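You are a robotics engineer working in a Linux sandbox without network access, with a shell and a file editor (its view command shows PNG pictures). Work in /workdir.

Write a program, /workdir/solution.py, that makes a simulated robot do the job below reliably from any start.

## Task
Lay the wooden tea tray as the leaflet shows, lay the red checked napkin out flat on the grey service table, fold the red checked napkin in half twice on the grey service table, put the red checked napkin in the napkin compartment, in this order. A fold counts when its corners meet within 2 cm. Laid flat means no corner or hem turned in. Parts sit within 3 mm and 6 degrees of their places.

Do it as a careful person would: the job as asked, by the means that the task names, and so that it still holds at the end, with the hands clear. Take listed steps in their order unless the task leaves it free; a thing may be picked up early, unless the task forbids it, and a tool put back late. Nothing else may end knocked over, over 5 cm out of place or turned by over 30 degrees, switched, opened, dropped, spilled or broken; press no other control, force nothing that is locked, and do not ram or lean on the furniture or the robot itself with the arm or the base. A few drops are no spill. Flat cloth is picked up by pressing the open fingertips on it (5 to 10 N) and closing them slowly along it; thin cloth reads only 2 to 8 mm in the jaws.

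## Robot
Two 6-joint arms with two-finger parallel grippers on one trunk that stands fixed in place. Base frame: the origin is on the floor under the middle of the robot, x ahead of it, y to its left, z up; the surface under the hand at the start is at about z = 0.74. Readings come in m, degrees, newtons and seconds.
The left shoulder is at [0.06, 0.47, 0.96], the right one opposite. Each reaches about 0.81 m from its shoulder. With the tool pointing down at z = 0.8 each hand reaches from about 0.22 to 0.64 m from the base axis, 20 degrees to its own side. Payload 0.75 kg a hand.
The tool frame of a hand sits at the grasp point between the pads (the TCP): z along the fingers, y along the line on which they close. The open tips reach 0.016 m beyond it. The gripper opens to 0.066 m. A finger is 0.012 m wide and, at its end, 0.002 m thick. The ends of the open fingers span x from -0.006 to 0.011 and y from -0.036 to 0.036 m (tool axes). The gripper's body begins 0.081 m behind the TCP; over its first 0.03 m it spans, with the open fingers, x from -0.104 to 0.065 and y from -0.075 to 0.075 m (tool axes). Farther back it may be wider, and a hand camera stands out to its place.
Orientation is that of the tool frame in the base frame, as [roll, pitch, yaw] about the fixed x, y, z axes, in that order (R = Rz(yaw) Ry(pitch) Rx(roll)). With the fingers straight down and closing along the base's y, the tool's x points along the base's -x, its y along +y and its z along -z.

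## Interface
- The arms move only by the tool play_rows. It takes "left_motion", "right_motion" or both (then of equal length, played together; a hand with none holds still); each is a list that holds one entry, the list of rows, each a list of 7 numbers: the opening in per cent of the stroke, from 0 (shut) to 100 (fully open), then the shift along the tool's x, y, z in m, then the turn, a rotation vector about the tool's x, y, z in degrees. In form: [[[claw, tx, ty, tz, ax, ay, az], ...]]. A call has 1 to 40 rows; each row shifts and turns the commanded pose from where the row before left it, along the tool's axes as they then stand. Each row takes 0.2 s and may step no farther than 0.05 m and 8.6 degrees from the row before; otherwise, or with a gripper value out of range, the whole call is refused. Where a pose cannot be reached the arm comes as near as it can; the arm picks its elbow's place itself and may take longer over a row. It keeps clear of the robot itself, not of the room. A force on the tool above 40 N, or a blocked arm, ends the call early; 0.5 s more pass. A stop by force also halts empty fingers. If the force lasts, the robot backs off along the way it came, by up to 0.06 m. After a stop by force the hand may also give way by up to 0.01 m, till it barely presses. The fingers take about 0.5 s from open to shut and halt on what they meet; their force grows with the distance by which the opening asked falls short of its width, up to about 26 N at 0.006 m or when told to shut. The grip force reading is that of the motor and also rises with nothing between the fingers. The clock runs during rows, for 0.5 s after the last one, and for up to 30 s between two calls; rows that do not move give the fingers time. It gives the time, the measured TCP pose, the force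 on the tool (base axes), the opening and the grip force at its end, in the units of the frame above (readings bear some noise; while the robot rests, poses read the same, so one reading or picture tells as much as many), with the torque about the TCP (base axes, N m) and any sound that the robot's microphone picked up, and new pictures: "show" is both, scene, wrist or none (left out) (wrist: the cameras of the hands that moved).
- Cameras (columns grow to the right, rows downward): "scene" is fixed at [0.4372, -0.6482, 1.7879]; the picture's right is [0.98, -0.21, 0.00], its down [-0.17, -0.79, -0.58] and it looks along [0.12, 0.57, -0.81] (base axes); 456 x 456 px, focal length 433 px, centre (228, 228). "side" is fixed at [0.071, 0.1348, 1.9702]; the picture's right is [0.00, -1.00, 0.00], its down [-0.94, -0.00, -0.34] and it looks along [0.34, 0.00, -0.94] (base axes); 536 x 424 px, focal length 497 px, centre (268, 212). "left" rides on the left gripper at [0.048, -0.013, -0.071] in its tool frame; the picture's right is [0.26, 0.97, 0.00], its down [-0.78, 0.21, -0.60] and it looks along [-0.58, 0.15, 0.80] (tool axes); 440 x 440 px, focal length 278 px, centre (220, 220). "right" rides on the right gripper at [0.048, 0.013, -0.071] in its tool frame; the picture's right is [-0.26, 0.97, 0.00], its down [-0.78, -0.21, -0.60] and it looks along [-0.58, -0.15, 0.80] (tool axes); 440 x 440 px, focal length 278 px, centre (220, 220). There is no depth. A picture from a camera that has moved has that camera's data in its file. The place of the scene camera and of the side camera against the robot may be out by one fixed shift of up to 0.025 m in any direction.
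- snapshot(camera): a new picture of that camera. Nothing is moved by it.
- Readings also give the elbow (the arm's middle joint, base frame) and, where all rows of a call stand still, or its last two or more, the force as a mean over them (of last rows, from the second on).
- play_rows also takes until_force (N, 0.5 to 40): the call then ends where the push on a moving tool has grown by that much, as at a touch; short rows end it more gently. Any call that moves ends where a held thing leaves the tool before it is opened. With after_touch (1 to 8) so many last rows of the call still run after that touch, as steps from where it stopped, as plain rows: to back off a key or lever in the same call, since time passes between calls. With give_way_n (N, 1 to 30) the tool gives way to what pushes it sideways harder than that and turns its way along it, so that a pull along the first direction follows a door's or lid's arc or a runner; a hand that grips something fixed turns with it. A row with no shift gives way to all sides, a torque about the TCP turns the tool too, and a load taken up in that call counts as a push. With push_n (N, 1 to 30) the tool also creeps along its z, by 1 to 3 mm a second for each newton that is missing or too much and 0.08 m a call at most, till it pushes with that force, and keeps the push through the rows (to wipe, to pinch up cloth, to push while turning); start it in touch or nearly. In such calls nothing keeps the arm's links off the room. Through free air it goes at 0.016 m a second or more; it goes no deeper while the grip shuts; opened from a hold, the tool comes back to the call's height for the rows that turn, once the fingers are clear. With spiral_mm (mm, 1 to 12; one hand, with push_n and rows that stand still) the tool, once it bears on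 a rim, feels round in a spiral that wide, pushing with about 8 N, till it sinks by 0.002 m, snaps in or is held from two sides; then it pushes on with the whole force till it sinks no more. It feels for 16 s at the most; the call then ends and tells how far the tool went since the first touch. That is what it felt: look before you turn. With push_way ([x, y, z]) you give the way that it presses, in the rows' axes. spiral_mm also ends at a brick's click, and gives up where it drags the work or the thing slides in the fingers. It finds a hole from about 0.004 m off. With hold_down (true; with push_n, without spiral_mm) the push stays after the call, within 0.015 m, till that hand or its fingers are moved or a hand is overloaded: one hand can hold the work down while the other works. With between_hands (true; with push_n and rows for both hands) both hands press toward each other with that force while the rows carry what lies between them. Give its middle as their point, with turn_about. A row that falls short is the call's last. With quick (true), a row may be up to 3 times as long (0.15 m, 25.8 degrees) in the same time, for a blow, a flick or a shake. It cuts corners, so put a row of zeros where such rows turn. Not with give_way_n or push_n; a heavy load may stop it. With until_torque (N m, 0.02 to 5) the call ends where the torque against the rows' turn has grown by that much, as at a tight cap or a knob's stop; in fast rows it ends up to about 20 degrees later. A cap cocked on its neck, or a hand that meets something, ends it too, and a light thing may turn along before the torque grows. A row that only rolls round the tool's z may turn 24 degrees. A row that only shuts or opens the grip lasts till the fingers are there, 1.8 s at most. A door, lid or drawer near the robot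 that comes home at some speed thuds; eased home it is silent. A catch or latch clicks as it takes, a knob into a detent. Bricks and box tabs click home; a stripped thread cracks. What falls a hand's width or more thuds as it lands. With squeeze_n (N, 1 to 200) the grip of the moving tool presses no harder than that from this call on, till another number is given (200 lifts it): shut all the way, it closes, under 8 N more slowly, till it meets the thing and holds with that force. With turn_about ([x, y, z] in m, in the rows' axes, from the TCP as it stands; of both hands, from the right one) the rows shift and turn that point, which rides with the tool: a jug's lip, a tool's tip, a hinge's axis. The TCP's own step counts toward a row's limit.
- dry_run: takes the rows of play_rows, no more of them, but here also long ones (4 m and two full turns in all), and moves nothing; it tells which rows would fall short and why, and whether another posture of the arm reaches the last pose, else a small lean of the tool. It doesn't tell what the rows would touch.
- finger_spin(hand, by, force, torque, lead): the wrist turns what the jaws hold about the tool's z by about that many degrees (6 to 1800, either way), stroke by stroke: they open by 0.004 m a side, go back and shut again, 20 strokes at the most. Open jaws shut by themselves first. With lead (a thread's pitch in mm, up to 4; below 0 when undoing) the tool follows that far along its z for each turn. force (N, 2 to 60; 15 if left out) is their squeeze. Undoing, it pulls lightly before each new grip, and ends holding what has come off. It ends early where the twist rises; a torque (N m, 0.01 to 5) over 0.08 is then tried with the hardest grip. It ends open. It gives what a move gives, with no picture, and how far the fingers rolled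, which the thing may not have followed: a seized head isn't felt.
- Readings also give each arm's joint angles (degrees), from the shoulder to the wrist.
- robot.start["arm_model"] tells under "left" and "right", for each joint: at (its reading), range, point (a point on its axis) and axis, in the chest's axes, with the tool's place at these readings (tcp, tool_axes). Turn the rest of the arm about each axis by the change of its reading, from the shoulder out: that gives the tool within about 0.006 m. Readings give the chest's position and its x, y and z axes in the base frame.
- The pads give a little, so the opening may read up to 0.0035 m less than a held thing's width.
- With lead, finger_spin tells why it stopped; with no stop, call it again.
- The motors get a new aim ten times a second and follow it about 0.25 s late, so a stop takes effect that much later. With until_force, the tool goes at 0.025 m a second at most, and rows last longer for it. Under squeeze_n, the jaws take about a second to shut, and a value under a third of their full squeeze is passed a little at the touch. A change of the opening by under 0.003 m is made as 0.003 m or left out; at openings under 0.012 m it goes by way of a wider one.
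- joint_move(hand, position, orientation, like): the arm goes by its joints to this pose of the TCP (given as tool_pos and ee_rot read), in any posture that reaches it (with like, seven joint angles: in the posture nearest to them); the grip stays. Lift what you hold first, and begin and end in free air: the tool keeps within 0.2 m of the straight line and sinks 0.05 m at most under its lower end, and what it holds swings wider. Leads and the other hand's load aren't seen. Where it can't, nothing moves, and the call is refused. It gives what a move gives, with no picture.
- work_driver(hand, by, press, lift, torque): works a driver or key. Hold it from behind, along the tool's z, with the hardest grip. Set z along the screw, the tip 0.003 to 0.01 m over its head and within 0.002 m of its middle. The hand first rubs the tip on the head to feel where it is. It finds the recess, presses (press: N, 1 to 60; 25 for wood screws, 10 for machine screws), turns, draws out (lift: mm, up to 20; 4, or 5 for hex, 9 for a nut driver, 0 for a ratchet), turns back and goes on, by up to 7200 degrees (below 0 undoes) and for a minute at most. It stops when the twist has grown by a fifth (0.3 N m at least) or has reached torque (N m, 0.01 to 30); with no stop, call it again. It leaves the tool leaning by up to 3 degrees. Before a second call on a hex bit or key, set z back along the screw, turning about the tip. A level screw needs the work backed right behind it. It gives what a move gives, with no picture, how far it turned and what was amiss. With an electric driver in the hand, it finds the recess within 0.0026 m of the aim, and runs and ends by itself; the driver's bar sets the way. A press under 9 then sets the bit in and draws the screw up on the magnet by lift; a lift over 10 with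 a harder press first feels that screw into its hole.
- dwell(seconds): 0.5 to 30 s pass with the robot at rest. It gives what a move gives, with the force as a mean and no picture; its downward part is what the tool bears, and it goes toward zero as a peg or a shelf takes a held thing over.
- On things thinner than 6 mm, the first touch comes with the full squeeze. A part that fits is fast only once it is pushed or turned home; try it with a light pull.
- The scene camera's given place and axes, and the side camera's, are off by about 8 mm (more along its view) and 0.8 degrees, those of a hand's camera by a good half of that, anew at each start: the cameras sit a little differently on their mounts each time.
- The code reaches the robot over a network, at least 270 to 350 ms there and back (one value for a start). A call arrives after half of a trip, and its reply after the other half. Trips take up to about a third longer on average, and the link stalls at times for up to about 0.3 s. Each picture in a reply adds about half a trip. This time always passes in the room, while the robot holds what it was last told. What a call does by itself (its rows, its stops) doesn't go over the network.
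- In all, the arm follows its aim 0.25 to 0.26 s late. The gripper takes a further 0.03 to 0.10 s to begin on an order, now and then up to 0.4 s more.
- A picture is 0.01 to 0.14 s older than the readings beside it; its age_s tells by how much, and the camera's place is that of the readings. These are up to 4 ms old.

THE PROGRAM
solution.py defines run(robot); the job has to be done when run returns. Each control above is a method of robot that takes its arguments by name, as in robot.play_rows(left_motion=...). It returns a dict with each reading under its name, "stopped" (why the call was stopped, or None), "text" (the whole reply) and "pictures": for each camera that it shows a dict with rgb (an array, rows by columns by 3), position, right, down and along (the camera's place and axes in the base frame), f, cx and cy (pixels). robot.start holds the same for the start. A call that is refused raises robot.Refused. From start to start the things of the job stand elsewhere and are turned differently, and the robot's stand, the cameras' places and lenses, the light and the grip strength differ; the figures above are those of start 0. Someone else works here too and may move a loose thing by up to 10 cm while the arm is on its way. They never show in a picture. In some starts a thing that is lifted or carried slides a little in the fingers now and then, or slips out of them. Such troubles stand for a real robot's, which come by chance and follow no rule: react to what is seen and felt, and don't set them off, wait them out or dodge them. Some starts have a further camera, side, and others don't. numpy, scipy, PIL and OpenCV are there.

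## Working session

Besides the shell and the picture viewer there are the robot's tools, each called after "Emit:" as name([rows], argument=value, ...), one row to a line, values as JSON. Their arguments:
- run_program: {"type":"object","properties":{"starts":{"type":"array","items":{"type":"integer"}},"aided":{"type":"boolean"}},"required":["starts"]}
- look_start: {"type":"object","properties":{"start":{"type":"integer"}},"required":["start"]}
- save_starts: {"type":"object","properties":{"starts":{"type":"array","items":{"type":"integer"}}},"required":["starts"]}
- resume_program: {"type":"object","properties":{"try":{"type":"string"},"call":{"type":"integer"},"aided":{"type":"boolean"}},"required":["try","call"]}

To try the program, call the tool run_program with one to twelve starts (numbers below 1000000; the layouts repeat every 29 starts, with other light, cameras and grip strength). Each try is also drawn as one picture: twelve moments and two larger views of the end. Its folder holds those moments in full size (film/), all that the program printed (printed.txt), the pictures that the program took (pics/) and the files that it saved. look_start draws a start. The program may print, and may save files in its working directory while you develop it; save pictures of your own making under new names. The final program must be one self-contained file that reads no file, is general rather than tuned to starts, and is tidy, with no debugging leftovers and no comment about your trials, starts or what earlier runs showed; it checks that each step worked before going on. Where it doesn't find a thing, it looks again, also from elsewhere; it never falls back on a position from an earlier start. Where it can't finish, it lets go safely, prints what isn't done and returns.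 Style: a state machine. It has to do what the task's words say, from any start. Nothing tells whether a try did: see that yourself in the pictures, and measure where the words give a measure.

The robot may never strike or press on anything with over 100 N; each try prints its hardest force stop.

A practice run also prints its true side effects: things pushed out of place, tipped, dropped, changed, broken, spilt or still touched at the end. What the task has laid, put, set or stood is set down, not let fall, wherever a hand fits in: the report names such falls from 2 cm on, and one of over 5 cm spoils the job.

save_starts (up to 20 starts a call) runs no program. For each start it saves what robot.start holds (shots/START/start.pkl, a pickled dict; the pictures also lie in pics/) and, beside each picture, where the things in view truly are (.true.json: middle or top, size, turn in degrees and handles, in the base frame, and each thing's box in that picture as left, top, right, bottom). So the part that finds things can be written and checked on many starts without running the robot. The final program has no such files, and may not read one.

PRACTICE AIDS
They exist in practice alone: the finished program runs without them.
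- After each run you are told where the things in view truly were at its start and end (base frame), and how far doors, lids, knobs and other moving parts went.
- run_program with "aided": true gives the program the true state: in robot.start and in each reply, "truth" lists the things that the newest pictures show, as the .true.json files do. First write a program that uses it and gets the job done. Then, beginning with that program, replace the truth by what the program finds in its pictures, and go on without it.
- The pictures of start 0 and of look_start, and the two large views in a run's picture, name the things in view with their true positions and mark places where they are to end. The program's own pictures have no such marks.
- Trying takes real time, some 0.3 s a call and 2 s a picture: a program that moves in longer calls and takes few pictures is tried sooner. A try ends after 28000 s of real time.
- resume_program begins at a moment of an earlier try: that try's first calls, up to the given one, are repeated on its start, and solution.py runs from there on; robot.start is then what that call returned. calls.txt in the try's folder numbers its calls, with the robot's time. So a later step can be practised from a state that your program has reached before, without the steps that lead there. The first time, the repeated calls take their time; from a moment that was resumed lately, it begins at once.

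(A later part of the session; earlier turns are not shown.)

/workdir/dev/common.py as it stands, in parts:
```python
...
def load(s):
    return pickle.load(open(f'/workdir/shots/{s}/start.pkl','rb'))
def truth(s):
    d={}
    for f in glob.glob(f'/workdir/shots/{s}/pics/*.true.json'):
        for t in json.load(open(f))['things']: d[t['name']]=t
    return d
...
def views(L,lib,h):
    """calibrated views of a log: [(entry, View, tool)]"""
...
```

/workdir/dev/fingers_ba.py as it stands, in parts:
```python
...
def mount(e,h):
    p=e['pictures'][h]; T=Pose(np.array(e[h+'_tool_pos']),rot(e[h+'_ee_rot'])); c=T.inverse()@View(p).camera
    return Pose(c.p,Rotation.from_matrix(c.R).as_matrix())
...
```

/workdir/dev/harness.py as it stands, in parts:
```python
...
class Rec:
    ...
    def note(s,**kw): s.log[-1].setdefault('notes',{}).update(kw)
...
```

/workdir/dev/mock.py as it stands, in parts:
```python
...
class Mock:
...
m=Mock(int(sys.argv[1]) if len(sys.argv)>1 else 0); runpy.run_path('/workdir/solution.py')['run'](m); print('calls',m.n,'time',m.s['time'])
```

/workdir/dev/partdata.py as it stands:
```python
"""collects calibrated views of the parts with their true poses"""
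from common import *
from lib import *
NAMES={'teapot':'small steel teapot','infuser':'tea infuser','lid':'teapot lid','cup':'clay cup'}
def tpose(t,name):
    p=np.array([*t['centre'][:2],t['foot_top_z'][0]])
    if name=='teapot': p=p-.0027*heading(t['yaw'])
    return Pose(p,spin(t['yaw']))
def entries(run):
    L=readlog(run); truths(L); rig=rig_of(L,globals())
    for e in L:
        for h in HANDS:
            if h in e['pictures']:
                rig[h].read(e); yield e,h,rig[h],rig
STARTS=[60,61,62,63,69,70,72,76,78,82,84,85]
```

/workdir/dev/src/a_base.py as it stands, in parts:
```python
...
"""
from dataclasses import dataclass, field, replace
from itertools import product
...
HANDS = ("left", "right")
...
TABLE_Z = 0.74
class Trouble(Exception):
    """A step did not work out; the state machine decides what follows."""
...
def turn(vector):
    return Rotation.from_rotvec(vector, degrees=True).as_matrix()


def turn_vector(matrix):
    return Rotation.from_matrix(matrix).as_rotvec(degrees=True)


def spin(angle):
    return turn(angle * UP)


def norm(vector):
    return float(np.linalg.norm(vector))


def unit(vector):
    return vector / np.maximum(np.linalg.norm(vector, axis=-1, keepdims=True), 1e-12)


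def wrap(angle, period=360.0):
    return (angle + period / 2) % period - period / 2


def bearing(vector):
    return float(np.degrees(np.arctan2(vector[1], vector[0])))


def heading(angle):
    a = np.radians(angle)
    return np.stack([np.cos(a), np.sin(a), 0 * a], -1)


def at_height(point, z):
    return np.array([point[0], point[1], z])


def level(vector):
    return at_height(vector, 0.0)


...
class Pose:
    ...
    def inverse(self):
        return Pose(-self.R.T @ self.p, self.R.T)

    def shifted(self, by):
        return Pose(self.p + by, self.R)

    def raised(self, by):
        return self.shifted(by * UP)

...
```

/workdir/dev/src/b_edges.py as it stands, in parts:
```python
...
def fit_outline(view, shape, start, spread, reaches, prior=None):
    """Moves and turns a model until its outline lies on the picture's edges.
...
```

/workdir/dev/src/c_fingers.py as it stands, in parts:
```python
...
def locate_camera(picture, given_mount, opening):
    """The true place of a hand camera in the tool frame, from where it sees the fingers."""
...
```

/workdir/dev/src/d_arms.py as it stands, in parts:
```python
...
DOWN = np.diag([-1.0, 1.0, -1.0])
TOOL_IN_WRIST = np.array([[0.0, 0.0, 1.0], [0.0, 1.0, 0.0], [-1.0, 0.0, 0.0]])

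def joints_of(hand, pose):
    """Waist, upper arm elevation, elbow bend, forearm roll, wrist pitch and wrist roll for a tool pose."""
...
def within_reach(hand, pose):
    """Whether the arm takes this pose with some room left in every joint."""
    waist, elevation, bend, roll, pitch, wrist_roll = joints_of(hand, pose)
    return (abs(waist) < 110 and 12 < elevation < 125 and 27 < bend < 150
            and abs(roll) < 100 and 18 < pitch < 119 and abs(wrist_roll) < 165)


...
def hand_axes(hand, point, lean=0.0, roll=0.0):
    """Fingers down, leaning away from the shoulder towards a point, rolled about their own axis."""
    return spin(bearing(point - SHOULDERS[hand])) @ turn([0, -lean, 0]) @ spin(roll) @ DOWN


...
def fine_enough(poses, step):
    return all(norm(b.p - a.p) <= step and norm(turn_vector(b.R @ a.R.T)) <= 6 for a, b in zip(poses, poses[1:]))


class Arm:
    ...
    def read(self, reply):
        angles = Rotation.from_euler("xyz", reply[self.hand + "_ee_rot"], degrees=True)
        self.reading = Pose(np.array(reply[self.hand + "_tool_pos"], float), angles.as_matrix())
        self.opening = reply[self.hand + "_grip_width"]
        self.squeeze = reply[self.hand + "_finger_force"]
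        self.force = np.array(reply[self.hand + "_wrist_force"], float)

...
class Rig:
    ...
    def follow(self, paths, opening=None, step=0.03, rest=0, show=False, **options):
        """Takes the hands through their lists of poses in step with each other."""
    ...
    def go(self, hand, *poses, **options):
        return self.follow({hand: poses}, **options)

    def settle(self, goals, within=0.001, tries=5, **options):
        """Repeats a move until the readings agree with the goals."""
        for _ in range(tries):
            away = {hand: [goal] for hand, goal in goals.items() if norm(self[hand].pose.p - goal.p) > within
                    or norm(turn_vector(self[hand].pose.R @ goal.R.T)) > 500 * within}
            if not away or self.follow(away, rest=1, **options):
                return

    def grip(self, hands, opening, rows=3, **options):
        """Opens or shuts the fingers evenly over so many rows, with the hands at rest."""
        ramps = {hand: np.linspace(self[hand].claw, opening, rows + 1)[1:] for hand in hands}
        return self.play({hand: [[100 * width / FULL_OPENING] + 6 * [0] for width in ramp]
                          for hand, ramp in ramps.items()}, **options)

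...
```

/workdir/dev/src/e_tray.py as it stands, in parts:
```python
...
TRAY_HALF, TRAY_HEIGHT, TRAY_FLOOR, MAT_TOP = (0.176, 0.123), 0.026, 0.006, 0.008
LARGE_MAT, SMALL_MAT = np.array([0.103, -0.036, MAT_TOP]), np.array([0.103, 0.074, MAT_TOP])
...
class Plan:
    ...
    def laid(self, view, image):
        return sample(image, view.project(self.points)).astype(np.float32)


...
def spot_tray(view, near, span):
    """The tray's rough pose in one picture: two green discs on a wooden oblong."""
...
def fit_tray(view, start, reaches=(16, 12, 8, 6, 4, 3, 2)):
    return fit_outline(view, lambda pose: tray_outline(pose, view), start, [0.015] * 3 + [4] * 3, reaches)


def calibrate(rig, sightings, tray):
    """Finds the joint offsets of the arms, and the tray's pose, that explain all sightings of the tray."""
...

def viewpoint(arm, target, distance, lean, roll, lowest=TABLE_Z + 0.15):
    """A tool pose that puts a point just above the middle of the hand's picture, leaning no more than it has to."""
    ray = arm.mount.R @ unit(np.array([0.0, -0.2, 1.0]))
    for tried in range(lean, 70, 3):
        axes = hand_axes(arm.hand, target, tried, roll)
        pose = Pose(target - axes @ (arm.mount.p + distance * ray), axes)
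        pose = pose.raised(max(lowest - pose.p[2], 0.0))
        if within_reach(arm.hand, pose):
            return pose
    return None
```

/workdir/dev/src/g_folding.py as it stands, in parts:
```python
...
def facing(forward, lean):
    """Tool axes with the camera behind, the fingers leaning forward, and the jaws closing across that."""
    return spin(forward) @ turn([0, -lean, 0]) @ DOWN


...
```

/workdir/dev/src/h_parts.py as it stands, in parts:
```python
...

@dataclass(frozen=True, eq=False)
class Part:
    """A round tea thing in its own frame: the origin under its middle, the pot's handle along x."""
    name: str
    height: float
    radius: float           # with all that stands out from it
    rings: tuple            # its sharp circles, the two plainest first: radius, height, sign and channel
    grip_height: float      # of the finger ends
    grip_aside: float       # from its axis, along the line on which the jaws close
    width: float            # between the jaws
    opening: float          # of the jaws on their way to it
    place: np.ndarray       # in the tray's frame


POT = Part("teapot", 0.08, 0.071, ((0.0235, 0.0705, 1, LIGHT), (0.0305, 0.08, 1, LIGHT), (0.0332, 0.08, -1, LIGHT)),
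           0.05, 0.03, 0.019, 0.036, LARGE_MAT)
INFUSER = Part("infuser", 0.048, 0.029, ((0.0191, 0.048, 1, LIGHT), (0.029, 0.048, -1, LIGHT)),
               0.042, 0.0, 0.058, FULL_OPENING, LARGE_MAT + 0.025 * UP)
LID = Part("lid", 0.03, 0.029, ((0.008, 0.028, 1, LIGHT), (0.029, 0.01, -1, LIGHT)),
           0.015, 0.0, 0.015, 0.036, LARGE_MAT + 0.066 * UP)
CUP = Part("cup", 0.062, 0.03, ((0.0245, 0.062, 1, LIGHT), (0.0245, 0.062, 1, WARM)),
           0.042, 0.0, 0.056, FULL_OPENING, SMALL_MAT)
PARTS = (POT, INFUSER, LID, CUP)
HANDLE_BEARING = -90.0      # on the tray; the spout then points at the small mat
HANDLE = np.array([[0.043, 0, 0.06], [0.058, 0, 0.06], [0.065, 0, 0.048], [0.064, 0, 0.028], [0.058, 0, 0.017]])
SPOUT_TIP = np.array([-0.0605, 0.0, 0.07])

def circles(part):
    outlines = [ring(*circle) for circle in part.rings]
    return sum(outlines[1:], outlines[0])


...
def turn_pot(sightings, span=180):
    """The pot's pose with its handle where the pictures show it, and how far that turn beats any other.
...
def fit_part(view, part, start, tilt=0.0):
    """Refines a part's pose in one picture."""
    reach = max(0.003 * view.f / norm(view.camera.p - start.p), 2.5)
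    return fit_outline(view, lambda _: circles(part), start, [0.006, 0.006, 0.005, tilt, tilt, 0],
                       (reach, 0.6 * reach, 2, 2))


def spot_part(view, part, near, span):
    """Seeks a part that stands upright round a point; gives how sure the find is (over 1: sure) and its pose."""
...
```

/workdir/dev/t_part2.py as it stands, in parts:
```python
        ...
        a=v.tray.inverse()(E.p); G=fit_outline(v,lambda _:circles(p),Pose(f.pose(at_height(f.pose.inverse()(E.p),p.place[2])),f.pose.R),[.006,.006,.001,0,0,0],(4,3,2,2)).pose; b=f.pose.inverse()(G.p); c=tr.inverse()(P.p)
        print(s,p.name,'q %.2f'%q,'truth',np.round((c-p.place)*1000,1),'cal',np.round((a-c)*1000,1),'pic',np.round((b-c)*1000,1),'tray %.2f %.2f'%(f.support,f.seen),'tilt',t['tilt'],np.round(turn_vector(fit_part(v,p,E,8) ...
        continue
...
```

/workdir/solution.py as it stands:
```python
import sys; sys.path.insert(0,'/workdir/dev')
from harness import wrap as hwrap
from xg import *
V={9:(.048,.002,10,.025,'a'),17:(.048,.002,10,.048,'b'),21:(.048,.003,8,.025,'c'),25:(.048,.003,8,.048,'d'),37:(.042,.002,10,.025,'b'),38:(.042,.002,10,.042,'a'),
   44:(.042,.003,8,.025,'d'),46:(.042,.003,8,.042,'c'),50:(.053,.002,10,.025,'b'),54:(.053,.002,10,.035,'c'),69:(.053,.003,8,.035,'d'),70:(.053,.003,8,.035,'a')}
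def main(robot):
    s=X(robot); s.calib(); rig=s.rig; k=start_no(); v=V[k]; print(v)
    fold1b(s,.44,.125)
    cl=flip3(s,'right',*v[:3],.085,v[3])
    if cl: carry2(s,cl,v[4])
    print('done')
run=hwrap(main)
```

```bash
cd /workdir/dev; python3 - <<'E'
s=open('src/h_parts.py').read()
a=s.index('@dataclass(frozen'); b=s.index('HANDLE_BEARING')
s=s[:a]+'''@dataclass(frozen=True, eq=False)
class Part:
    """A round tea thing in its own frame: the origin under its middle, the pot's handle along x."""
    name: str
    height: float
    rings: tuple            # its sharp circles, the two plainest first: radius, height, sign and channel
    grip_height: float      # of the finger ends
    width: float            # between the jaws
    opening: float          # of the jaws on their way to it
    place: np.ndarray       # in the tray's frame
    entry: float = 0.003    # how high over its place it has to be in line
    release: float = -0.002     # how high over its place the hand aims before it opens
    grip_aside: float = 0.0     # from its axis, along the line on which the jaws close
    bulk: tuple = ((0.0, 0.03),)    # upright cylinders that cover it: place along x, and radius


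POT = Part("teapot", 0.08, ((0.0235, 0.0705, 1, LIGHT), (0.0305, 0.08, 1, LIGHT), (0.0332, 0.08, -1, LIGHT)),
           0.05, 0.019, 0.036, LARGE_MAT, grip_aside=0.03, bulk=((0.0, 0.041), (0.056, 0.015), (-0.053, 0.012)))
INFUSER = Part("infuser", 0.048, ((0.0191, 0.048, 1, LIGHT), (0.029, 0.048, -1, LIGHT)),
               0.042, 0.057, FULL_OPENING, LARGE_MAT + 0.025 * UP, entry=0.05, release=0.013)
LID = Part("lid", 0.03, ((0.008, 0.028, 1, LIGHT), (0.029, 0.01, -1, LIGHT)),
           0.016, 0.015, 0.036, LARGE_MAT + 0.066 * UP, entry=0.01, release=0.0005)
CUP = Part("cup", 0.062, ((0.0245, 0.062, 1, LIGHT), (0.0245, 0.062, 1, WARM)),
           0.042, 0.056, FULL_OPENING, SMALL_MAT)
PARTS = (POT, INFUSER, LID, CUP)
'''+s[b:]
open('src/h_parts.py','w').write(s)

s=open('src/e_tray.py').read()
s=s[:s.index('def viewpoint')]+'''def aimed_at(arm, target, distance, lean, roll):
    """The tool pose that shows a point above the fingers in the hand's picture."""
    axes = hand_axes(arm.hand, target, lean, roll)
    pose = Pose(target - axes @ arm.mount(distance * unit(np.array([0.0, -0.27, 1.0]))), axes)
    return pose.raised(max(TABLE_Z + 0.135 - pose.p[2], 0.0))


def viewpoint(arm, target, distance, lean=0, roll=0):
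    """The same, leaning as much more as the arm's reach demands; None if that doesn't help."""
    poses = (aimed_at(arm, target, distance, tried, roll) for tried in range(lean, 70, 3))
    return next((pose for pose in poses if within_reach(arm.hand, pose)), None)
'''
open('src/e_tray.py','w').write(s)

s=open('src/d_arms.py').read()
s=s.replace("<= 6 for a, b","<= 7 for a, b")
s=s.replace('''    def settle(self''','''    def travel(self, hand, pose, **options):
        """Goes to a pose by a way that is high enough to pass over all that stands on the table."""
        ends = (self[hand].pose, pose)
        if norm(level(pose.p - ends[0].p)) > 0.02 or norm(turn_vector(pose.R @ ends[0].R.T)) > 10:
            ends = [end.raised(max(TRAVEL_HEIGHT - end.p[2], 0.0)) for end in ends]
        stops = [stop for stop, same in zip(ends, (self[hand].pose, pose)) if stop.p[2] > same.p[2] + 0.002]
        stopped = self.go(hand, *stops, pose, step=0.04, **options)
        if stopped:
            raise Trouble(f"the {hand} hand was stopped on its way: {stopped}")

    def settle(self''')
s=s.replace("TOOL_IN_WRIST = ","TRAVEL_HEIGHT = TABLE_Z + 0.135\nTOOL_IN_WRIST = ",1)
open('src/d_arms.py','w').write(s)
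E
cat > src/i_handling.py <<'E'


# ---------------------------------------------------------------- planning grips and ways

HAND_BALLS = np.array([[0, y, -0.095, 0.024] for y in (-0.052, -0.026, 0, 0.026, 0.052)]
                      + [[-0.045, 0, -0.105, 0.025], [-0.078, 0, -0.1, 0.03], [0.048, 0, -0.078, 0.022],
                         [0, 0, -0.135, 0.035], [0, 0, -0.17, 0.03], [0, 0, -0.2, 0.035]])
FINGER_BALLS = np.array([[0.003, 0.003, 0.008, 0.008], [0, 0.008, -0.012, 0.014], [-0.002, 0.013, -0.04, 0.022]])
PLATFORM_FRONT, PLATFORM_TOP = 0.178, 0.83


def hand_balls(pose, opening):
    """Centres and radii of balls that cover a hand."""
    finger = FINGER_BALLS + [0, opening / 2, 0, 0]
    balls = np.concatenate([HAND_BALLS, finger, finger * [1, -1, 1, 1]])
    return pose(balls[:, :3]), balls[:, 3]


def part_balls(part, pose):
    """Centres and radii of balls that reach as low and as wide as a part."""
    along, radii = np.array(part.bulk).T
    return pose(np.stack([along, 0 * along, radii], 1)), radii


@dataclass
class Room:
    """What the hands have to keep clear of: the tray, and the parts that stand about."""
    tray: Pose
    parts: dict

    def without(self, *parts):
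        return Room(self.tray, {part: pose for part, pose in self.parts.items() if part not in parts})

    def rise(self, centres, radii, margin=0.012):
        """How far balls have to be lifted to clear these, the robot's platform and the leaflet behind the tray."""
        local, reach = self.tray.inverse()(centres), radii + margin
        tops = [(centres[:, 0] - radii < PLATFORM_FRONT + margin / 2) * PLATFORM_TOP,
                (np.max(np.abs(local[:, :2]) - TRAY_HALF, 1) < reach) * (TABLE_Z + TRAY_HEIGHT),
                (centres[:, 1] < 0.12) * (TABLE_Z + 2.3 * (local[:, 0] + 0.65 * radii - TRAY_HALF[0] - 0.005))]
        for part, pose in self.parts.items():
            for centre, radius in zip(*part_balls(part, pose)):
                tops.append((np.linalg.norm((centres - centre)[:, :2], axis=1) < reach + radius) * (pose.p[2] + part.height))
        tops = np.max(tops, 0)
        return float(np.max((tops + reach - centres[:, 2]) * (tops > TABLE_Z), initial=0.0))


def awkwardness(hand, pose, opening, room):
    """A cost for having the hand at a pose; infinite where it can't be there."""
    if not within_reach(hand, pose):
        return np.inf
    joints, (centres, radii) = joints_of(hand, pose), hand_balls(pose, opening)
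    outward = np.max(np.abs(centres[:, 1]) + radii) - max(0.6, abs(pose.p[1]) + 0.03)
    return (abs(joints[5]) / 90 + abs(joints[3]) / 30 + max(45 - joints[2], 0) / 10 + 100 * max(outward, 0)
            + 400 * room.rise(centres, radii, 0.008))


def best_viewpoint(arm, room, target, distance, roll=0):
    """A tool pose, near the given roll, from which the hand's camera looks down steeply on a point."""
    def cost(option):
        pose = aimed_at(arm, target, distance, *option)
        slant = np.degrees(np.arccos(unit((pose @ arm.mount).p - target)[2]))
        return (max(slant - 24, 0) / 5 + abs(option[0]) / 50 + abs(option[1] - roll) / 40
                + awkwardness(arm.hand, pose, FULL_OPENING, room))

    return aimed_at(arm, target, distance, *min(product(range(-20, 65, 5), range(-150, 151, 30)), key=cost))


def grip_pose(part, foot, forward, lean, side):
    """The tool's pose on a part. The pot is held by its wall, with one finger reaching down through its mouth."""
    axes = facing(forward, lean)
    if not part.grip_aside:
        return Pose(foot + part.grip_height * UP - axes @ TIP, axes)
    mouth = foot + part.rings[0][1] * UP + side * part.grip_aside * heading(forward + 90)
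    return Pose(mouth - axes @ (TIP - [0.001, 0, part.rings[0][1] - part.grip_height]), axes)


def plan_grip(hand, part, source, goal, room, keep_turn):
    """The tool's poses for taking a part at one pose and setting it down, upright, at another."""
    def costs(foot, lean, side, forwards, lift):
        poses = [grip_pose(part, foot, forward, lean, side) for forward in forwards]
        return poses, np.array([awkwardness(hand, pose, part.opening, room) if within_reach(hand, pose.raised(lift))
                                else np.inf for pose in poses])

    best, forwards = (np.inf, None, None), np.arange(-180, 180, 10)
    handle = bearing(source.R[:, 0])
    for lean, side in product(sorted(range(-20, 46, 5), key=abs), (1, -1) if part.grip_aside else (1,)):
        if abs(lean) / 6 > best[0]:
            break
        takes, taking = costs(source.p, lean, side, forwards, 0.055)
        puts, putting = costs(goal.p, lean, side, forwards + keep_turn * (bearing(goal.R[:, 0]) - handle), 0.06)
        if part.grip_aside:
            taking += np.maximum(np.abs(wrap(forwards - handle, 180)) - 48, 0)
        last = np.arange(len(forwards)) if keep_turn else np.full(len(forwards), np.argmin(putting))
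        total = abs(lean) / 6 + taking + putting[last]
        first = np.argmin(total)
        if total[first] < best[0]:
            best = total[first], takes[first], puts[last[first]]
    return best


def low_route(hand, part, held, start, end, room):
    """Poses that carry a part upright from start to end, round the other things and no higher than need be."""
    turning = wrap(bearing(end.R[:, 1]) - bearing(start.R[:, 1]))
    natural = joints_of(hand, end)[[0, 5]] - joints_of(hand, start)[[0, 5]]
    turning += 360 * np.round((natural[0] - natural[1] - turning) / 360)
    first, last, shares = (start @ held).p, (end @ held).p, np.linspace(0, 1, 25)
    across, best = unit(np.cross(UP, last - first)), (np.inf, None)
    for early, late in product((0, 0.06, -0.06, 0.12, -0.12, 0.2, -0.2), repeat=2):
        bow = 3 * shares * (1 - shares) * (early * (1 - shares) + late * shares)
        feet = at_height(first, TABLE_Z) + shares[:, None] * level(last - first) + bow[:, None] * across
        poses = [start.turned(spin(share * turning), first).shifted(foot - first) for share, foot in zip(shares, feet)]
        rises = [max(0.016, room.rise(*hand_balls(pose, part.width)), room.rise(*part_balls(part, pose @ held)))
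                 for pose in poses]
        gaps = np.linalg.norm(feet[:, None] - feet, axis=-1)
        rises = np.max(ndimage.maximum_filter1d(rises, 3) - 1.5 * gaps, 1)
        route = [pose.raised(rise) for pose, rise in zip(poses, rises)]
        cost = np.trace(gaps, 1) + 8 * rises.max() + 4 * rises.mean()
        if cost < best[0]:
            cost += 0.2 * sum(not within_reach(hand, pose) for pose in route)
            cost += 10 * max(np.abs(feet[1:-1, 1]).max() - 0.55, 0)
            best = min(best, (cost, route), key=lambda option: option[0])
    return thinned(best[1])


def thinned(route):
    """Leaves out the poses of a route that lie on the straight way between their neighbours."""
    kept = [route[0]]
    for pose, following in zip(route[1:], route[2:]):
        aside = norm(np.cross(pose.p - kept[-1].p, unit(following.p - kept[-1].p)))
        if aside > 0.0015 or norm(turn_vector(following.R @ kept[-1].R.T)) > 20:
            kept.append(pose)
    return kept + route[-1:]
E
cat > src/j_tea.py <<'E'


# ---------------------------------------------------------------- moving the tea things

SEARCH_SPOTS = ((0.34, 0.32), (0.6, 0.34), (0.42, 0.5), (0.62, 0.48), (0.36, 0.08))


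def upright(pose):
    return Pose(pose.p, spin(bearing(pose.R[:, 0])))


class Waiter:
    """Finds, carries and sets down the tea things, and keeps track of where they stand."""

    def __init__(self, rig, tray):
        self.rig, self.room = rig, Room(tray, {})
        self.laid = []

    def look_from(self, hand, pose):
        self.rig.travel(hand, pose, opening=FULL_OPENING, rest=1, show=True)
        return self.rig.views[hand]

    def look_at(self, hand, target, distance, roll=0):
        return self.look_from(hand, best_viewpoint(self.rig[hand], self.room, target, distance, roll))

    def note_parts(self, view, near, span, sure=1.05):
        """Notes the loose parts that one picture shows on the table; gives those that it found."""
        found = {}
        for part in PARTS:
            if part not in self.laid:
                certainty, pose = spot_part(view, part, at_height(near, TABLE_Z), span)
                if certainty > sure:
                    found[part] = Pose(pose.p, self.room.parts.get(part, pose).R)
        self.room.parts.update(found)
        return found

    def search(self, wanted):
        """Looks over the table from one place after another until these parts are found; gives those that are not."""
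        missing = set(wanted)
        for roll, spot in product((0, 90, -90), SEARCH_SPOTS):
            if missing:
                target = at_height(spot, TABLE_Z + 0.03)
                missing -= set(self.note_parts(self.look_at("left", target, 0.33, roll), target, 0.22))
        for part in missing:
            self.room.parts.pop(part, None)
        return missing

    def locate(self, hand, part):
        """Looks at a part from close above, the pot from as many sides as it takes to be sure of its handle."""
        sightings = []
        for roll in (0, 60, -60, 120):
            last = self.room.parts[part]
            view = self.look_at(hand, last([0, 0, part.height]), 0.21, roll)
            if last.p[2] < TABLE_Z + 0.015:
                self.note_parts(view, last.p, 0.2)
            certainty, pose = spot_part(view, part, self.room.parts[part].p, 0.03)
            if certainty > 0.9:
                sightings = [seen for seen in sightings if norm(seen[1].p - pose.p) < 0.006] + [(view, pose)]
                pose, lead = turn_pot(sightings) if part is POT else (pose, np.inf)
                self.room.parts[part] = pose
                if lead > 5:
                    return pose
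        raise Trouble(f"the {part.name} is not where it was")

    def reach_for(self, hand, part, goal, keep_turn):
        """Brings the open hand close over a part that still stands there; gives its pose and the grips for it."""
        for _ in range(3):
            source = self.locate(hand, part)
            cost, take, put = plan_grip(hand, part, source, goal, self.room.without(part, *self.base_of(part)), keep_turn)
            if cost > 25:
                raise Trouble(f"the {hand} hand can't take the {part.name} there")
            view = self.look_from(hand, Pose(source([0, 0, part.height]) - take.R @ (TIP + [0, 0, 0.04]), take.R))
            certainty, pose = spot_part(view, part, source.p, 0.012)
            print('   near',part.name,'%.2f'%certainty,np.round((pose.p-source.p)*1000,1),'cost %.1f'%cost)  # DEV
            if certainty > 0.8 and norm(pose.p - source.p) < 0.012:
                return Pose(pose.p, source.R), take.shifted(pose.p - source.p), put
        raise Trouble(f"the {part.name} doesn't stay where it is")

    def base_of(self, part):
        return (POT, INFUSER) if part in (INFUSER, LID) and POT in self.laid else ()

    def take(self, hand, part, source, take):
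        """Grips a part and lifts it a little; gives its pose in the tool frame."""
        rig, arm, above = self.rig, self.rig[hand], part.height - part.grip_height + 0.007
        rig.go(hand, take.raised(above + 0.012), take.raised(above + 0.004), opening=part.opening, step=0.015, rest=1)
        rig.settle({hand: take.raised(above)}, 0.0012, 3)
        stopped = rig.go(hand, take, step=0.008, rest=1)
        rig.settle({hand: take}, 0.0012, 1)
        print('   take',np.round((arm.pose(TIP)-take(TIP))*1000,1),stopped)  # DEV
        if stopped or norm(arm.pose(TIP) - take(TIP)) > 0.005:
            raise Trouble(f"the hand doesn't get down round the {part.name}")
        rig.grip([hand], min(part.width + 0.003, part.opening), 2)
        rig.grip([hand], 0.0, 1)
        held = arm.pose.inverse() @ source
        held.p[1] *= bool(part.grip_aside)
        self.room.parts[part] = source
        self.carry(hand, part, held, [take.raised(0.008), take.raised(0.018)], 0.01)
        return self.in_hand(hand, part, held, 0.006)

    def carry(self, hand, part, held, route, step):
        """Follows a route with a part in the hand, and makes sure that it is still there."""
        arm = self.rig[hand]
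        stopped = self.rig.go(hand, *route, step=step, rest=1, show=True)
        if stopped or abs(arm.opening - part.width) > 0.006:
            self.room.parts[part] = upright(Pose(at_height((arm.pose @ held).p, TABLE_Z), (arm.pose @ held).R))
            raise Trouble(f"the {part.name} is not in the hand ({stopped})")

    def in_hand(self, hand, part, held, span):
        """The held part's pose in the tool frame, as the latest picture shows it."""
        view, tool = self.rig.views[hand], self.rig[hand].pose
        expected = tool @ held
        start = Pose(spot_part(view, part, expected.p, span)[1].p, expected.R) if span else expected
        fit = fit_part(view, part, start, 2.0)
        pose = fit.pose if fit.support > 0.55 and norm(fit.pose.p - expected.p) < 0.01 else expected
        if part is POT:
            turned, lead = turn_pot([(view, pose)], 14)
            pose = turned if lead > 3 else pose
        print('   held w%.1f'%(self.rig[hand].opening*1000),'%.2f %.2f'%(fit.support,fit.seen),np.round((fit.pose.p-expected.p)*1000,1),np.round(turn_vector(pose.R@expected.R.T),1))  # DEV
        return tool.inverse() @ pose

    def lower(self, hand, part, put, precise):
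        """Brings a held part in line over its place, coming down all the while, and sets it there."""
        rig, arm = self.rig, self.rig[hand]
        for height in (0.008, 0.005, 0.003, 0.0015, 0.0, 0.0) if precise else ():
            rig.go(hand, put.raised(part.entry + height), step=0.012, rest=1)
            print('   low',np.round((arm.pose(TIP)-put(TIP))*1000,1))  # DEV
            if height < 0.004 and norm(level(arm.pose(TIP) - put(TIP))) < 0.0007:
                break
        rig.go(hand, put.raised(part.release if precise else -0.004), step=0.006, rest=1, show=precise)
        print('   set',np.round((arm.pose(TIP)-put(TIP))*1000,1),arm.force)  # DEV

    def let_go(self, hand, part):
        arm = self.rig[hand]
        self.rig.grip([hand], min(part.width + 0.016, FULL_OPENING), 3)
        self.rig.go(hand, arm.pose.raised(part.height - part.grip_height + 0.02), step=0.012)

    def move(self, hand, part, goal, precise):
        """Takes a part from where it stands to a goal; if precise, in line to a millimetre and turned as the goal."""
        keep_turn = precise and part is POT
        self.rig.robot.tag=f'{hand} {part.name} reach'  # DEV
        source, take, put = self.reach_for(hand, part, goal, keep_turn)
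        goal = goal if keep_turn else Pose(goal.p, put.R @ take.R.T @ source.R)
        self.rig.robot.tag=f'{hand} {part.name} take'  # DEV
        held = self.take(hand, part, source, take)
        self.rig.robot.tag=f'{hand} {part.name} carry'  # DEV
        route = [put.raised(part.entry + 0.015)]
        if norm(level(goal.p - source.p)) > 0.02:
            route = low_route(hand, part, held, self.rig[hand].pose, put, self.room.without(part))
        self.carry(hand, part, held, route, 0.025)
        held = self.in_hand(hand, part, held, 0.0)
        self.rig.robot.tag=f'{hand} {part.name} set'  # DEV
        self.lower(hand, part, goal @ held.inverse(), precise)
        self.room.parts[part] = goal
        self.let_go(hand, part)

    def handover_spot(self):
        """A free spot beside the tray that both hands reach."""
        middle = np.array([max(self.room.tray.p[0] - 0.08, 0.32), 0.01, TABLE_Z + 0.001])
        spots = [middle + [dx, dy, 0] for dx, dy in ((0, 0), (0.05, 0), (-0.03, 0.03), (0.04, 0.05))]
        return Pose(min(spots, key=lambda spot: self.room.rise(spot[None], np.array([0.09]))))

    def place_of(self, part):
        if part in (INFUSER, LID):
            return self.room.parts[POT].shifted(part.place - POT.place)
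        return self.room.tray @ Pose(part.place, spin(HANDLE_BEARING))

    def see_tray(self, view):
        """Fits the tray in a picture of the right hand, and follows it if it has been moved."""
        fit = fit_tray(view, self.room.tray, (6, 4, 3, 2))
        if fit.support < 0.45:
            fit = fit_tray(view, spot_tray(view, self.room.tray.p, 0.12))
            if fit.support < 0.45:
                raise Trouble("the tray is not where it was")
        self.room.tray = upright(Pose(at_height(fit.pose.p, TABLE_Z), fit.pose.R))

    def in_place(self, part):
        """Looks at a part on the tray; tells whether it sits in its place."""
        self.rig.robot.tag=f'check {part.name}'  # DEV
        goal = self.place_of(part)
        view = self.look_at("right", goal([0, 0, part.height]), 0.19 if part in (POT, CUP) else 0.14)
        if part is LID:
            fit = fit_outline(view, lambda _: circles(LID), goal, [0.002] * 3 + [4, 4, 0], (3, 2, 2))
            certainty, pose = fit.support / 0.65, fit.pose
        else:
            certainty, pose = spot_part(view, part, goal.p, 0.03)
        pose = turn_pot([(view, Pose(pose.p, goal.R))], 30)[0] if part is POT else Pose(pose.p, goal.R)
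        miss, twist = pose.p - goal.p, turn_vector(pose.R @ goal.R.T)[2]
        print('  check',part.name,'%.2f'%certainty,np.round(miss*1000,1),'%.1f'%twist)  # DEV
        if certainty > 0.9:
            self.room.parts[part] = Pose(at_height(pose.p, goal.p[2]), pose.R)
        limit = 0.0018 if part in (POT, CUP) else 0.003
        return certainty > 0.9 and norm(level(miss)) < limit and abs(miss[2]) < 0.003 and abs(twist) < 3.5
E
python3 - <<'E'
import os; os.chdir('/workdir/dev')
s=open('src/y_job.py').read()
print(s[:10])
E
```

```text
# ------
```

```bash
cd /workdir/dev; cat > /tmp/jumps.py <<'E'
import pickle,glob,numpy as np
n=0
for d in sorted(glob.glob('/workdir/runs/0*')):
    try: L=pickle.load(open(d+'/log.pkl','rb'))
    except Exception: continue
    last={}; n+=1
    for e in L:
        for t in e.get('truth',[]):
            k=t['name']; c=np.array(t['centre'][:2])
            if k in last and k not in('red checked napkin','napkin compartment'):
                dd=np.linalg.norm(c-last[k][0])
                own=any(w in e['tag'] for w in('carry','lift','set','after')) 
                if dd>.02 and not own: print(d[-12:],e['n'],e['tag'],k,np.round((c-last[k][0])*1000),'since',last[k][1])
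            last[k]=(c,e['n'])
print(n)
E
python3 /tmp/jumps.py | awk '{print}' | grep -E "016|tray|leaflet|^[0-9]+$" | head -50
```

```text
Traceback (most recent call last):
  File "/tmp/jumps.py", line 8, in <module>
    for t in e.get('truth',[]):
             ^^^^^
AttributeError: 'tuple' object has no attribute 'get'
```

```bash
cd /workdir/dev; sed -i 's/    last={}; n+=1/    last={}; n+=1; L=[e for e in L if isinstance(e,dict)]/' /tmp/jumps.py; python3 /tmp/jumps.py > /tmp/j.txt; wc -l /tmp/j.txt; grep -E "_start(6[0-9]|7[0-9]|8[0-9]).*(far|near|survey|check)|tray|leaflet|^[0-9]+$" /tmp/j.txt | head -40
```

```text
0 /tmp/j.txtTraceback (most recent call last):
  File "/tmp/jumps.py", line 9, in <module>
    k=t['name']; c=np.array(t['centre'][:2])
                            ~^^^^^^^^^^
KeyError: 'centre'
```

```bash
cd /workdir/dev; sed -i "s/k=t\['name'\]; c=np.array(t\['centre'\]\[:2\])/k=t['name']; c=np.array(t.get('centre',[0,0])[:2])/" /tmp/jumps.py; python3 /tmp/jumps.py > /tmp/j.txt; wc -l /tmp/j.txt; head -50 /tmp/j.txt; grep -E "tray|leaflet" /tmp/j.txt
```

```text
25 /tmp/j.txt
/006_start40 19 clay cup clay cup [-74. -39.] since 18
/013_start44 39 F2 open wooden tea tray [  9. -19.] since 38
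/013_start46 41 F2 done wooden tea tray [ 14. -15.] since 40
/013_start50 39 F2 open wooden tea tray [ 10. -21.] since 38
s/013_start8 49 C low wooden tea tray [  2. -38.] since 48
s/013_start9 43 sweep wooden tea tray [ 7. 32.] since 42
s/013_start9 44 C hang wooden tea tray [  1. -65.] since 43
s/013_start9 45 C low wooden tea tray [   0. -143.] since 44
/016_start62 17 left teapot near small steel teapot [13. 51.] since 16
/016_start62 134 right lid open teapot lid [-116.   24.] since 133
/016_start85 177 pinch small steel teapot [-23.  12.] since 176
/016_start85 177 pinch tea infuser [-24.  12.] since 176
/016_start85 177 pinch teapot lid [-21.  13.] since 176
/016_start85 179 pinch small steel teapot [22. -7.] since 178
/016_start85 179 pinch tea infuser [22. -5.] since 178
/016_start85 179 pinch teapot lid [21. -7.] since 178
/016_start85 182 F1 low small steel teapot [ 20. -27.] since 181
/016_start85 182 F1 low tea infuser [ 19. -28.] since 181
/016_start85 182 F1 low teapot lid [ 18. -30.] since 181
/017_start63 14 pinch tea infuser [22. 14.] since 13
/018_start37 11 pinch clay cup [13. 20.] since 10
/018_start69 10 pinch teapot lid [27.  2.] since 9
s/018_start9 11 pinch tea infuser [30. 24.] since 10
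s/019_start9 46 comb tea infuser [-1. 24.] since 45
144
/013_start44 39 F2 open wooden tea tray [  9. -19.] since 38
/013_start46 41 F2 done wooden tea tray [ 14. -15.] since 40
/013_start50 39 F2 open wooden tea tray [ 10. -21.] since 38
s/013_start8 49 C low wooden tea tray [  2. -38.] since 48
s/013_start9 43 sweep wooden tea tray [ 7. 32.] since 42
s/013_start9 44 C hang wooden tea tray [  1. -65.] since 43
s/013_start9 45 C low wooden tea tray [   0. -143.] since 44
```

```bash
cd /workdir/dev; python3 - <<'E'
s=open('src/j_tea.py').read()
a=s.index('    def see_tray'); b=s.index('    def in_place')
s=s[:a]+'''    def follow_tray(self, view):
        """Takes over the tray's pose from a picture if that plainly shows it elsewhere."""
        known = self.room.tray
        fit = fit_tray(view, known, (6, 4, 3, 2))
        if fit.support < 0.45:
            fit = fit_tray(view, spot_tray(view, known.p, 0.12))
        mats = np.array([LARGE_MAT, SMALL_MAT])
        print('  tray %.2f'%fit.support,np.round((fit.pose(mats)-known(mats))*1000,1).tolist())  # DEV
        if fit.support > 0.5 and np.abs(fit.pose(mats) - known(mats))[:, :2].max() > 0.003:
            self.room.tray = upright(Pose(at_height(fit.pose.p, TABLE_Z), fit.pose.R))

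'''+s[b:]
s=s.replace('''        goal = self.place_of(part)
        view = self.look_at("right", goal([0, 0, part.height]), 0.19 if part in (POT, CUP) else 0.14)
''','''        view = self.look_at("right", self.place_of(part)([0, 0, part.height]), 0.14 if part is LID else 0.19)
        if part in (POT, CUP):
            self.follow_tray(view)
        goal = self.place_of(part)
''')
open('src/j_tea.py','w').write(s)
E
cat > src/y_job.py <<'E'


# ---------------------------------------------------------------- the job as a state machine

HOME = {"left": Pose(np.array([0.33, 0.40, 1.08]), turn([0, 15, 0]) @ DOWN),
        "right": Pose(np.array([0.30, -0.33, 1.05]), turn([0, 12, 0]) @ DOWN)}
PARKED = {"left": Pose(np.array([0.32, 0.42, 0.96]), DOWN), "right": Pose(np.array([0.30, -0.40, 0.96]), DOWN)}
TRAY_VIEWS = {"right": [(0.28, 0, 60), (0.22, 20, 20), (0.22, 0, -25), (0.28, 0, -70)],
              "left": [(0.36, 35, -60), (0.42, 20, 0), (0.34, 35, 60), (0.30, 40, 125)]}
TRAY_SEARCH = ((0.45, -0.25), (0.45, -0.45), (0.45, -0.05))


def survey(rig):
    """Finds the tray, and with it the true places of the hand cameras and the arms' joint offsets."""
    tray, sightings, mounts = None, [], {hand: [] for hand in HANDS}

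    def sight(hand, near, span):
        arm = rig[hand]
        mounts[hand].append(locate_camera(rig.views[hand].picture, arm.given_mount, FULL_OPENING))
        arm.mount = max(mounts[hand], key=lambda found: found[1])[0]
        view = arm.view(rig.views[hand].picture)
        fit = fit_tray(view, spot_tray(view, near, span))
        if fit.support < 0.8 or fit.seen < 0.3:
            return tray
        sightings.append((hand, arm.reading, view, fit))
        return calibrate(rig, sightings, tray or upright(Pose(at_height(fit.pose.p, TABLE_Z), fit.pose.R)))

    rig.follow({hand: [HOME[hand]] for hand in HANDS}, opening=FULL_OPENING, step=0.04, rest=1, show=True)
    tray = sight("right", at_height(TRAY_SEARCH[0], TABLE_Z), 0.25)
    for spot in TRAY_SEARCH:
        if tray is None:
            rig.travel("right", viewpoint(rig["right"], at_height(spot, TABLE_Z), 0.34), rest=1, show=True)
            tray = sight("right", at_height(spot, TABLE_Z), 0.25)
    if tray is None:
        raise Trouble("the tray is not in sight")
    for hand, views in TRAY_VIEWS.items():
        for distance, lean, roll in views:
            pose = viewpoint(rig[hand], tray([0.05, 0, 0.01]), distance, lean, roll)
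            if pose:
                rig.travel(hand, pose, rest=1, show=True)
                tray = sight(hand, tray.p, 0.08)
        rig.go(hand, rig[hand].pose.raised(0.04), PARKED[hand], step=0.04)
    if min(sum(seen[0] == hand for seen in sightings) for hand in HANDS) < 2:
        raise Trouble("too few clear pictures of the tray")
    return tray


class Job:
    """Each state is a method that does one step, checks it, and names the state that follows."""

    def __init__(self, robot):
        self.rig = Rig(robot)
        self.waiter = None
        self.corrections = Counter()

    @property
    def part(self):
        return next((part for part in PARTS if part not in self.waiter.laid), None)

    def park(self, hand):
        if norm(self.rig[hand].pose.p - PARKED[hand].p) > 0.03:
            self.rig.travel(hand, PARKED[hand], opening=FULL_OPENING)

    def find_tray(self):
        self.waiter = Waiter(self.rig, survey(self.rig))
        self.rig.robot.note(cal={h:(self.rig[h].offsets,self.rig[h].shift,self.rig[h].mount.p,self.rig[h].mount.R) for h in HANDS},tray=(self.waiter.room.tray.p,self.waiter.room.tray.R))  # DEV
        return "find_parts"

    def find_parts(self):
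        self.park("right")
        self.rig.robot.tag='survey parts'  # DEV
        missing = self.waiter.search(part for part in PARTS if part not in self.waiter.laid)
        if self.part in missing:
            raise Trouble(f"the {self.part.name} is not in sight")
        return "next_part"

    def next_part(self):
        if self.part is None:
            return "finish"
        if self.part not in self.waiter.room.parts:
            return "find_parts"
        near_right = norm(level(self.waiter.room.parts[self.part].p - SHOULDERS["right"])) < 0.64
        return "place_part" if near_right else "hand_over"

    def hand_over(self):
        self.park("right")
        self.waiter.move("left", self.part, self.waiter.handover_spot(), precise=False)
        return "place_part"

    def place_part(self):
        self.park("left")
        self.waiter.move("right", self.part, self.waiter.place_of(self.part), precise=True)
        return "check_part"

    def check_part(self):
        part = self.part
        if not self.waiter.in_place(part):
            self.corrections[part] += 1
            if self.corrections[part] <= 4:
                return "place_part"
            print(f"The {part.name} is not quite in its place.")
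        self.waiter.laid.append(part)
        return "next_part"

    def finish(self):
        for hand in HANDS:
            self.park(hand)
        return "done"

    def let_go(self):
        """Opens both hands where they are and lifts them clear."""
        for hand in HANDS:
            arm = self.rig[hand]
            if arm.pose.p[2] < TRAVEL_HEIGHT:
                self.rig.grip([hand], min(max(arm.claw, arm.opening + 0.016), FULL_OPENING), 2)
                self.rig.go(hand, Pose(at_height(arm.pose.p, TRAVEL_HEIGHT), arm.pose.R), step=0.015)


AFTER_TROUBLE = {"hand_over": "find_parts", "place_part": "find_parts"}


def run(robot):
    job, state, troubles = Job(robot), "find_tray", Counter()
    while state != "done":
        print('STATE',state,'t %.0f'%robot.last['time'],'n',robot.n)  # DEV
        try:
            state = getattr(job, state)()
        except (Trouble, robot.Refused) as trouble:
            print(f"{state}: {trouble}")
            job.let_go()
            troubles[state] += 1
            if troubles[state] > 3:
                print(f"Not done: the job stops at the step {state}.")
                state = "done" if state == "finish" else "finish"
            else:
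                state = AFTER_TROUBLE.get(state, state)
E
sed -i 's/^from dataclasses import/from collections import Counter\nfrom dataclasses import/' src/a_base.py
cat > build.py <<'E'
"""build.py [dev [extra.py]] : joins src/*.py into ../solution.py"""
import glob,sys,re
s=''.join(open(f).read() for f in sorted(glob.glob('/workdir/dev/src/*.py')))
if len(sys.argv)>1:
    if len(sys.argv)>2: s+='\n\n'+open(sys.argv[2]).read()
    s+="\n\nimport sys; sys.path.insert(0,'/workdir/dev')\nfrom harness import wrap as hwrap\nnp.set_printoptions(precision=3,suppress=True,linewidth=200)\nrun=hwrap(run)\n"
else: s=''.join(l for l in s.splitlines(True) if '# DEV' not in l)
open('/workdir/solution.py','w').write(s); print(len(s.splitlines()),'lines')
E
cat > mock2.py <<'E'
"""Smoke test with stubbed vision: kinematics, planning and call limits only."""
import sys,types
src=open('/workdir/dev/mock.py').read().split("os.makedirs")[0]; exec(src)
from partdata import NAMES,tpose
import time
os.makedirs('/tmp/mock',exist_ok=True); os.chdir('/tmp/mock')
for k in map(int,sys.argv[1:]):
    G={}; exec(compile(open('/workdir/solution.py').read(),'solution.py','exec'),G); m=Mock(k); T=truth(k); Pose=G['Pose']
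    tr=T.get('wooden tea tray',{'centre':[.488,-.305]})['centre']; G['survey']=lambda rig:Pose(np.array([tr[0],tr[1],.74]))
    at={p:tpose(T[NAMES[p.name]],p.name) for p in G['PARTS']}; at={p:Pose(P.p,P.R) for p,P in at.items()}
    G['spot_part']=lambda v,p,near,span:(2,Pose(at[p].p)); G['turn_pot']=lambda s,span=0:(at[G['POT']],9)
    W=G['Waiter']; W.in_hand=lambda s,h,p,held,span:held; W.in_place=lambda s,p:True
    def carry(s,h,p,held,route,step):
        s.rig.go(h,*route,step=step,rest=1,show=True); z=max((P@held).p[2] for P in route)-.74
        if len(route)>2: print('ROUTE',h,p.name,len(route),'zmax %.3f'%z,'unreach',sum(not G['within_reach'](h,P) for P in route))
    W.carry=carry; lg=W.let_go
    def let_go(s,h,p): at[p]=s.room.parts[p]; lg(s,h,p)
    W.let_go=let_go; tk=W.take
    def take(s,h,p,src,t): print('GRIP',h,p.name,np.round(src.p[:2],2),'lean %.0f'%np.degrees(np.arccos(-t.R[2,2])),np.round(G['joints_of'](h,t))); return tk(s,h,p,src,t)
    W.take=take; t0=time.time(); G['run'](m); print('start',k,'calls',m.n,'time',m.s['time'],'cpu %.0f'%(time.time()-t0))
    os.system(f'cp out.txt out{k}.txt')
E
python3 build.py dev; python3 mock2.py 3 11; grep -E "GRIP|ROUTE|cost|:" /tmp/mock/out3.txt /tmp/mock/out11.txt -h
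```

```text
1378 lines
STATE finish t 227 n 117 | real 4
start 3 calls 118 time 229.79999999999987 cpu 4
STATE finish t 224 n 117 | real 3
start 11 calls 118 time 226.99999999999986 cpu 3
   near teapot 2.00 [0. 0. 0.] cost 10.3
GRIP left teapot [0.76 0.45] lean 40 [ 1. 17. 33. -1. 33.  2.]
ROUTE left teapot 8 zmax 0.016 unreach 0
   near teapot 2.00 [0. 0. 0.] cost 2.7
GRIP right teapot [0.41 0.01] lean 0 [ 56.  24.  39.   0.  75. -54.]
ROUTE right teapot 10 zmax 0.038 unreach 0
   near infuser 2.00 [0. 0. 0.] cost 1.0
GRIP left infuser [0.44 0.35] lean 5 [-18.  56. 102.  -0.  39.   2.]
ROUTE left infuser 3 zmax 0.016 unreach 0
   near infuser 2.00 [0. 0. 0.] cost 1.8
GRIP right infuser [0.41 0.01] lean 10 [54. 26. 45. -1. 61.  5.]
ROUTE right infuser 10 zmax 0.100 unreach 0
   near lid 2.00 [0. 0. 0.] cost 1.0
GRIP left lid [0.54 0.22] lean 5 [-28.  31.  60.  -0.  56.   2.]
ROUTE left lid 3 zmax 0.016 unreach 0
   near lid 2.00 [0. 0. 0.] cost 1.8
GRIP right lid [0.41 0.01] lean 10 [54. 23. 46. -1. 58.  5.]
ROUTE right lid 10 zmax 0.100 unreach 0
   near cup 2.00 [0. 0. 0.] cost 1.1
GRIP left cup [0.58 0.33] lean 5 [-15.  34.  61.   0.  58.  -5.]
ROUTE left cup 4 zmax 0.016 unreach 0
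   near cup 2.00 [0. 0. 0.] cost 2.4
GRIP right cup [0.41 0.01] lean 10 [54. 26. 45. -1. 61.  5.]
ROUTE right cup 7 zmax 0.038 unreach 0
   near teapot 2.00 [0. 0. 0.] cost 0.1
GRIP left teapot [0.56 0.36] lean 0 [-16.  38.  66.   0.  62.   4.]
ROUTE left teapot 4 zmax 0.016 unreach 0
   near teapot 2.00 [0. 0. 0.] cost 1.3
GRIP right teapot [0.32 0.01] lean 0 [65. 30. 51.  0. 69. -5.]
ROUTE right teapot 14 zmax 0.038 unreach 0
   near infuser 2.00 [0. 0. 0.] cost 0.1
GRIP left infuser [0.41 0.38] lean 0 [-15.  58. 106.  -0.  42.   5.]
ROUTE left infuser 4 zmax 0.016 unreach 0
   near infuser 2.00 [0. 0. 0.] cost 0.1
GRIP right infuser [0.32 0.01] lean 0 [62. 28. 50.  0. 69.  2.]
ROUTE right infuser 8 zmax 0.100 unreach 0
   near lid 2.00 [0. 0. 0.] cost 0.9
GRIP left lid [0.23 0.21] lean 5 [-58.  57. 113.   0.  39.   2.]
   near lid 2.00 [0. 0. 0.] cost 0.1
GRIP right lid [0.32 0.01] lean 0 [62. 26. 50.  0. 66.  2.]
ROUTE right lid 8 zmax 0.100 unreach 0
   near cup 2.00 [0. 0. 0.] cost 0.0
GRIP left cup [0.29 0.43] lean 0 [-10.  74. 133.   0.  31.   0.]
ROUTE left cup 4 zmax 0.016 unreach 0
   near cup 2.00 [0. 0. 0.] cost 0.2
GRIP right cup [0.32 0.01] lean 0 [62. 28. 50.  0. 69.  2.]
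ROUTE right cup 7 zmax 0.038 unreach 0
```

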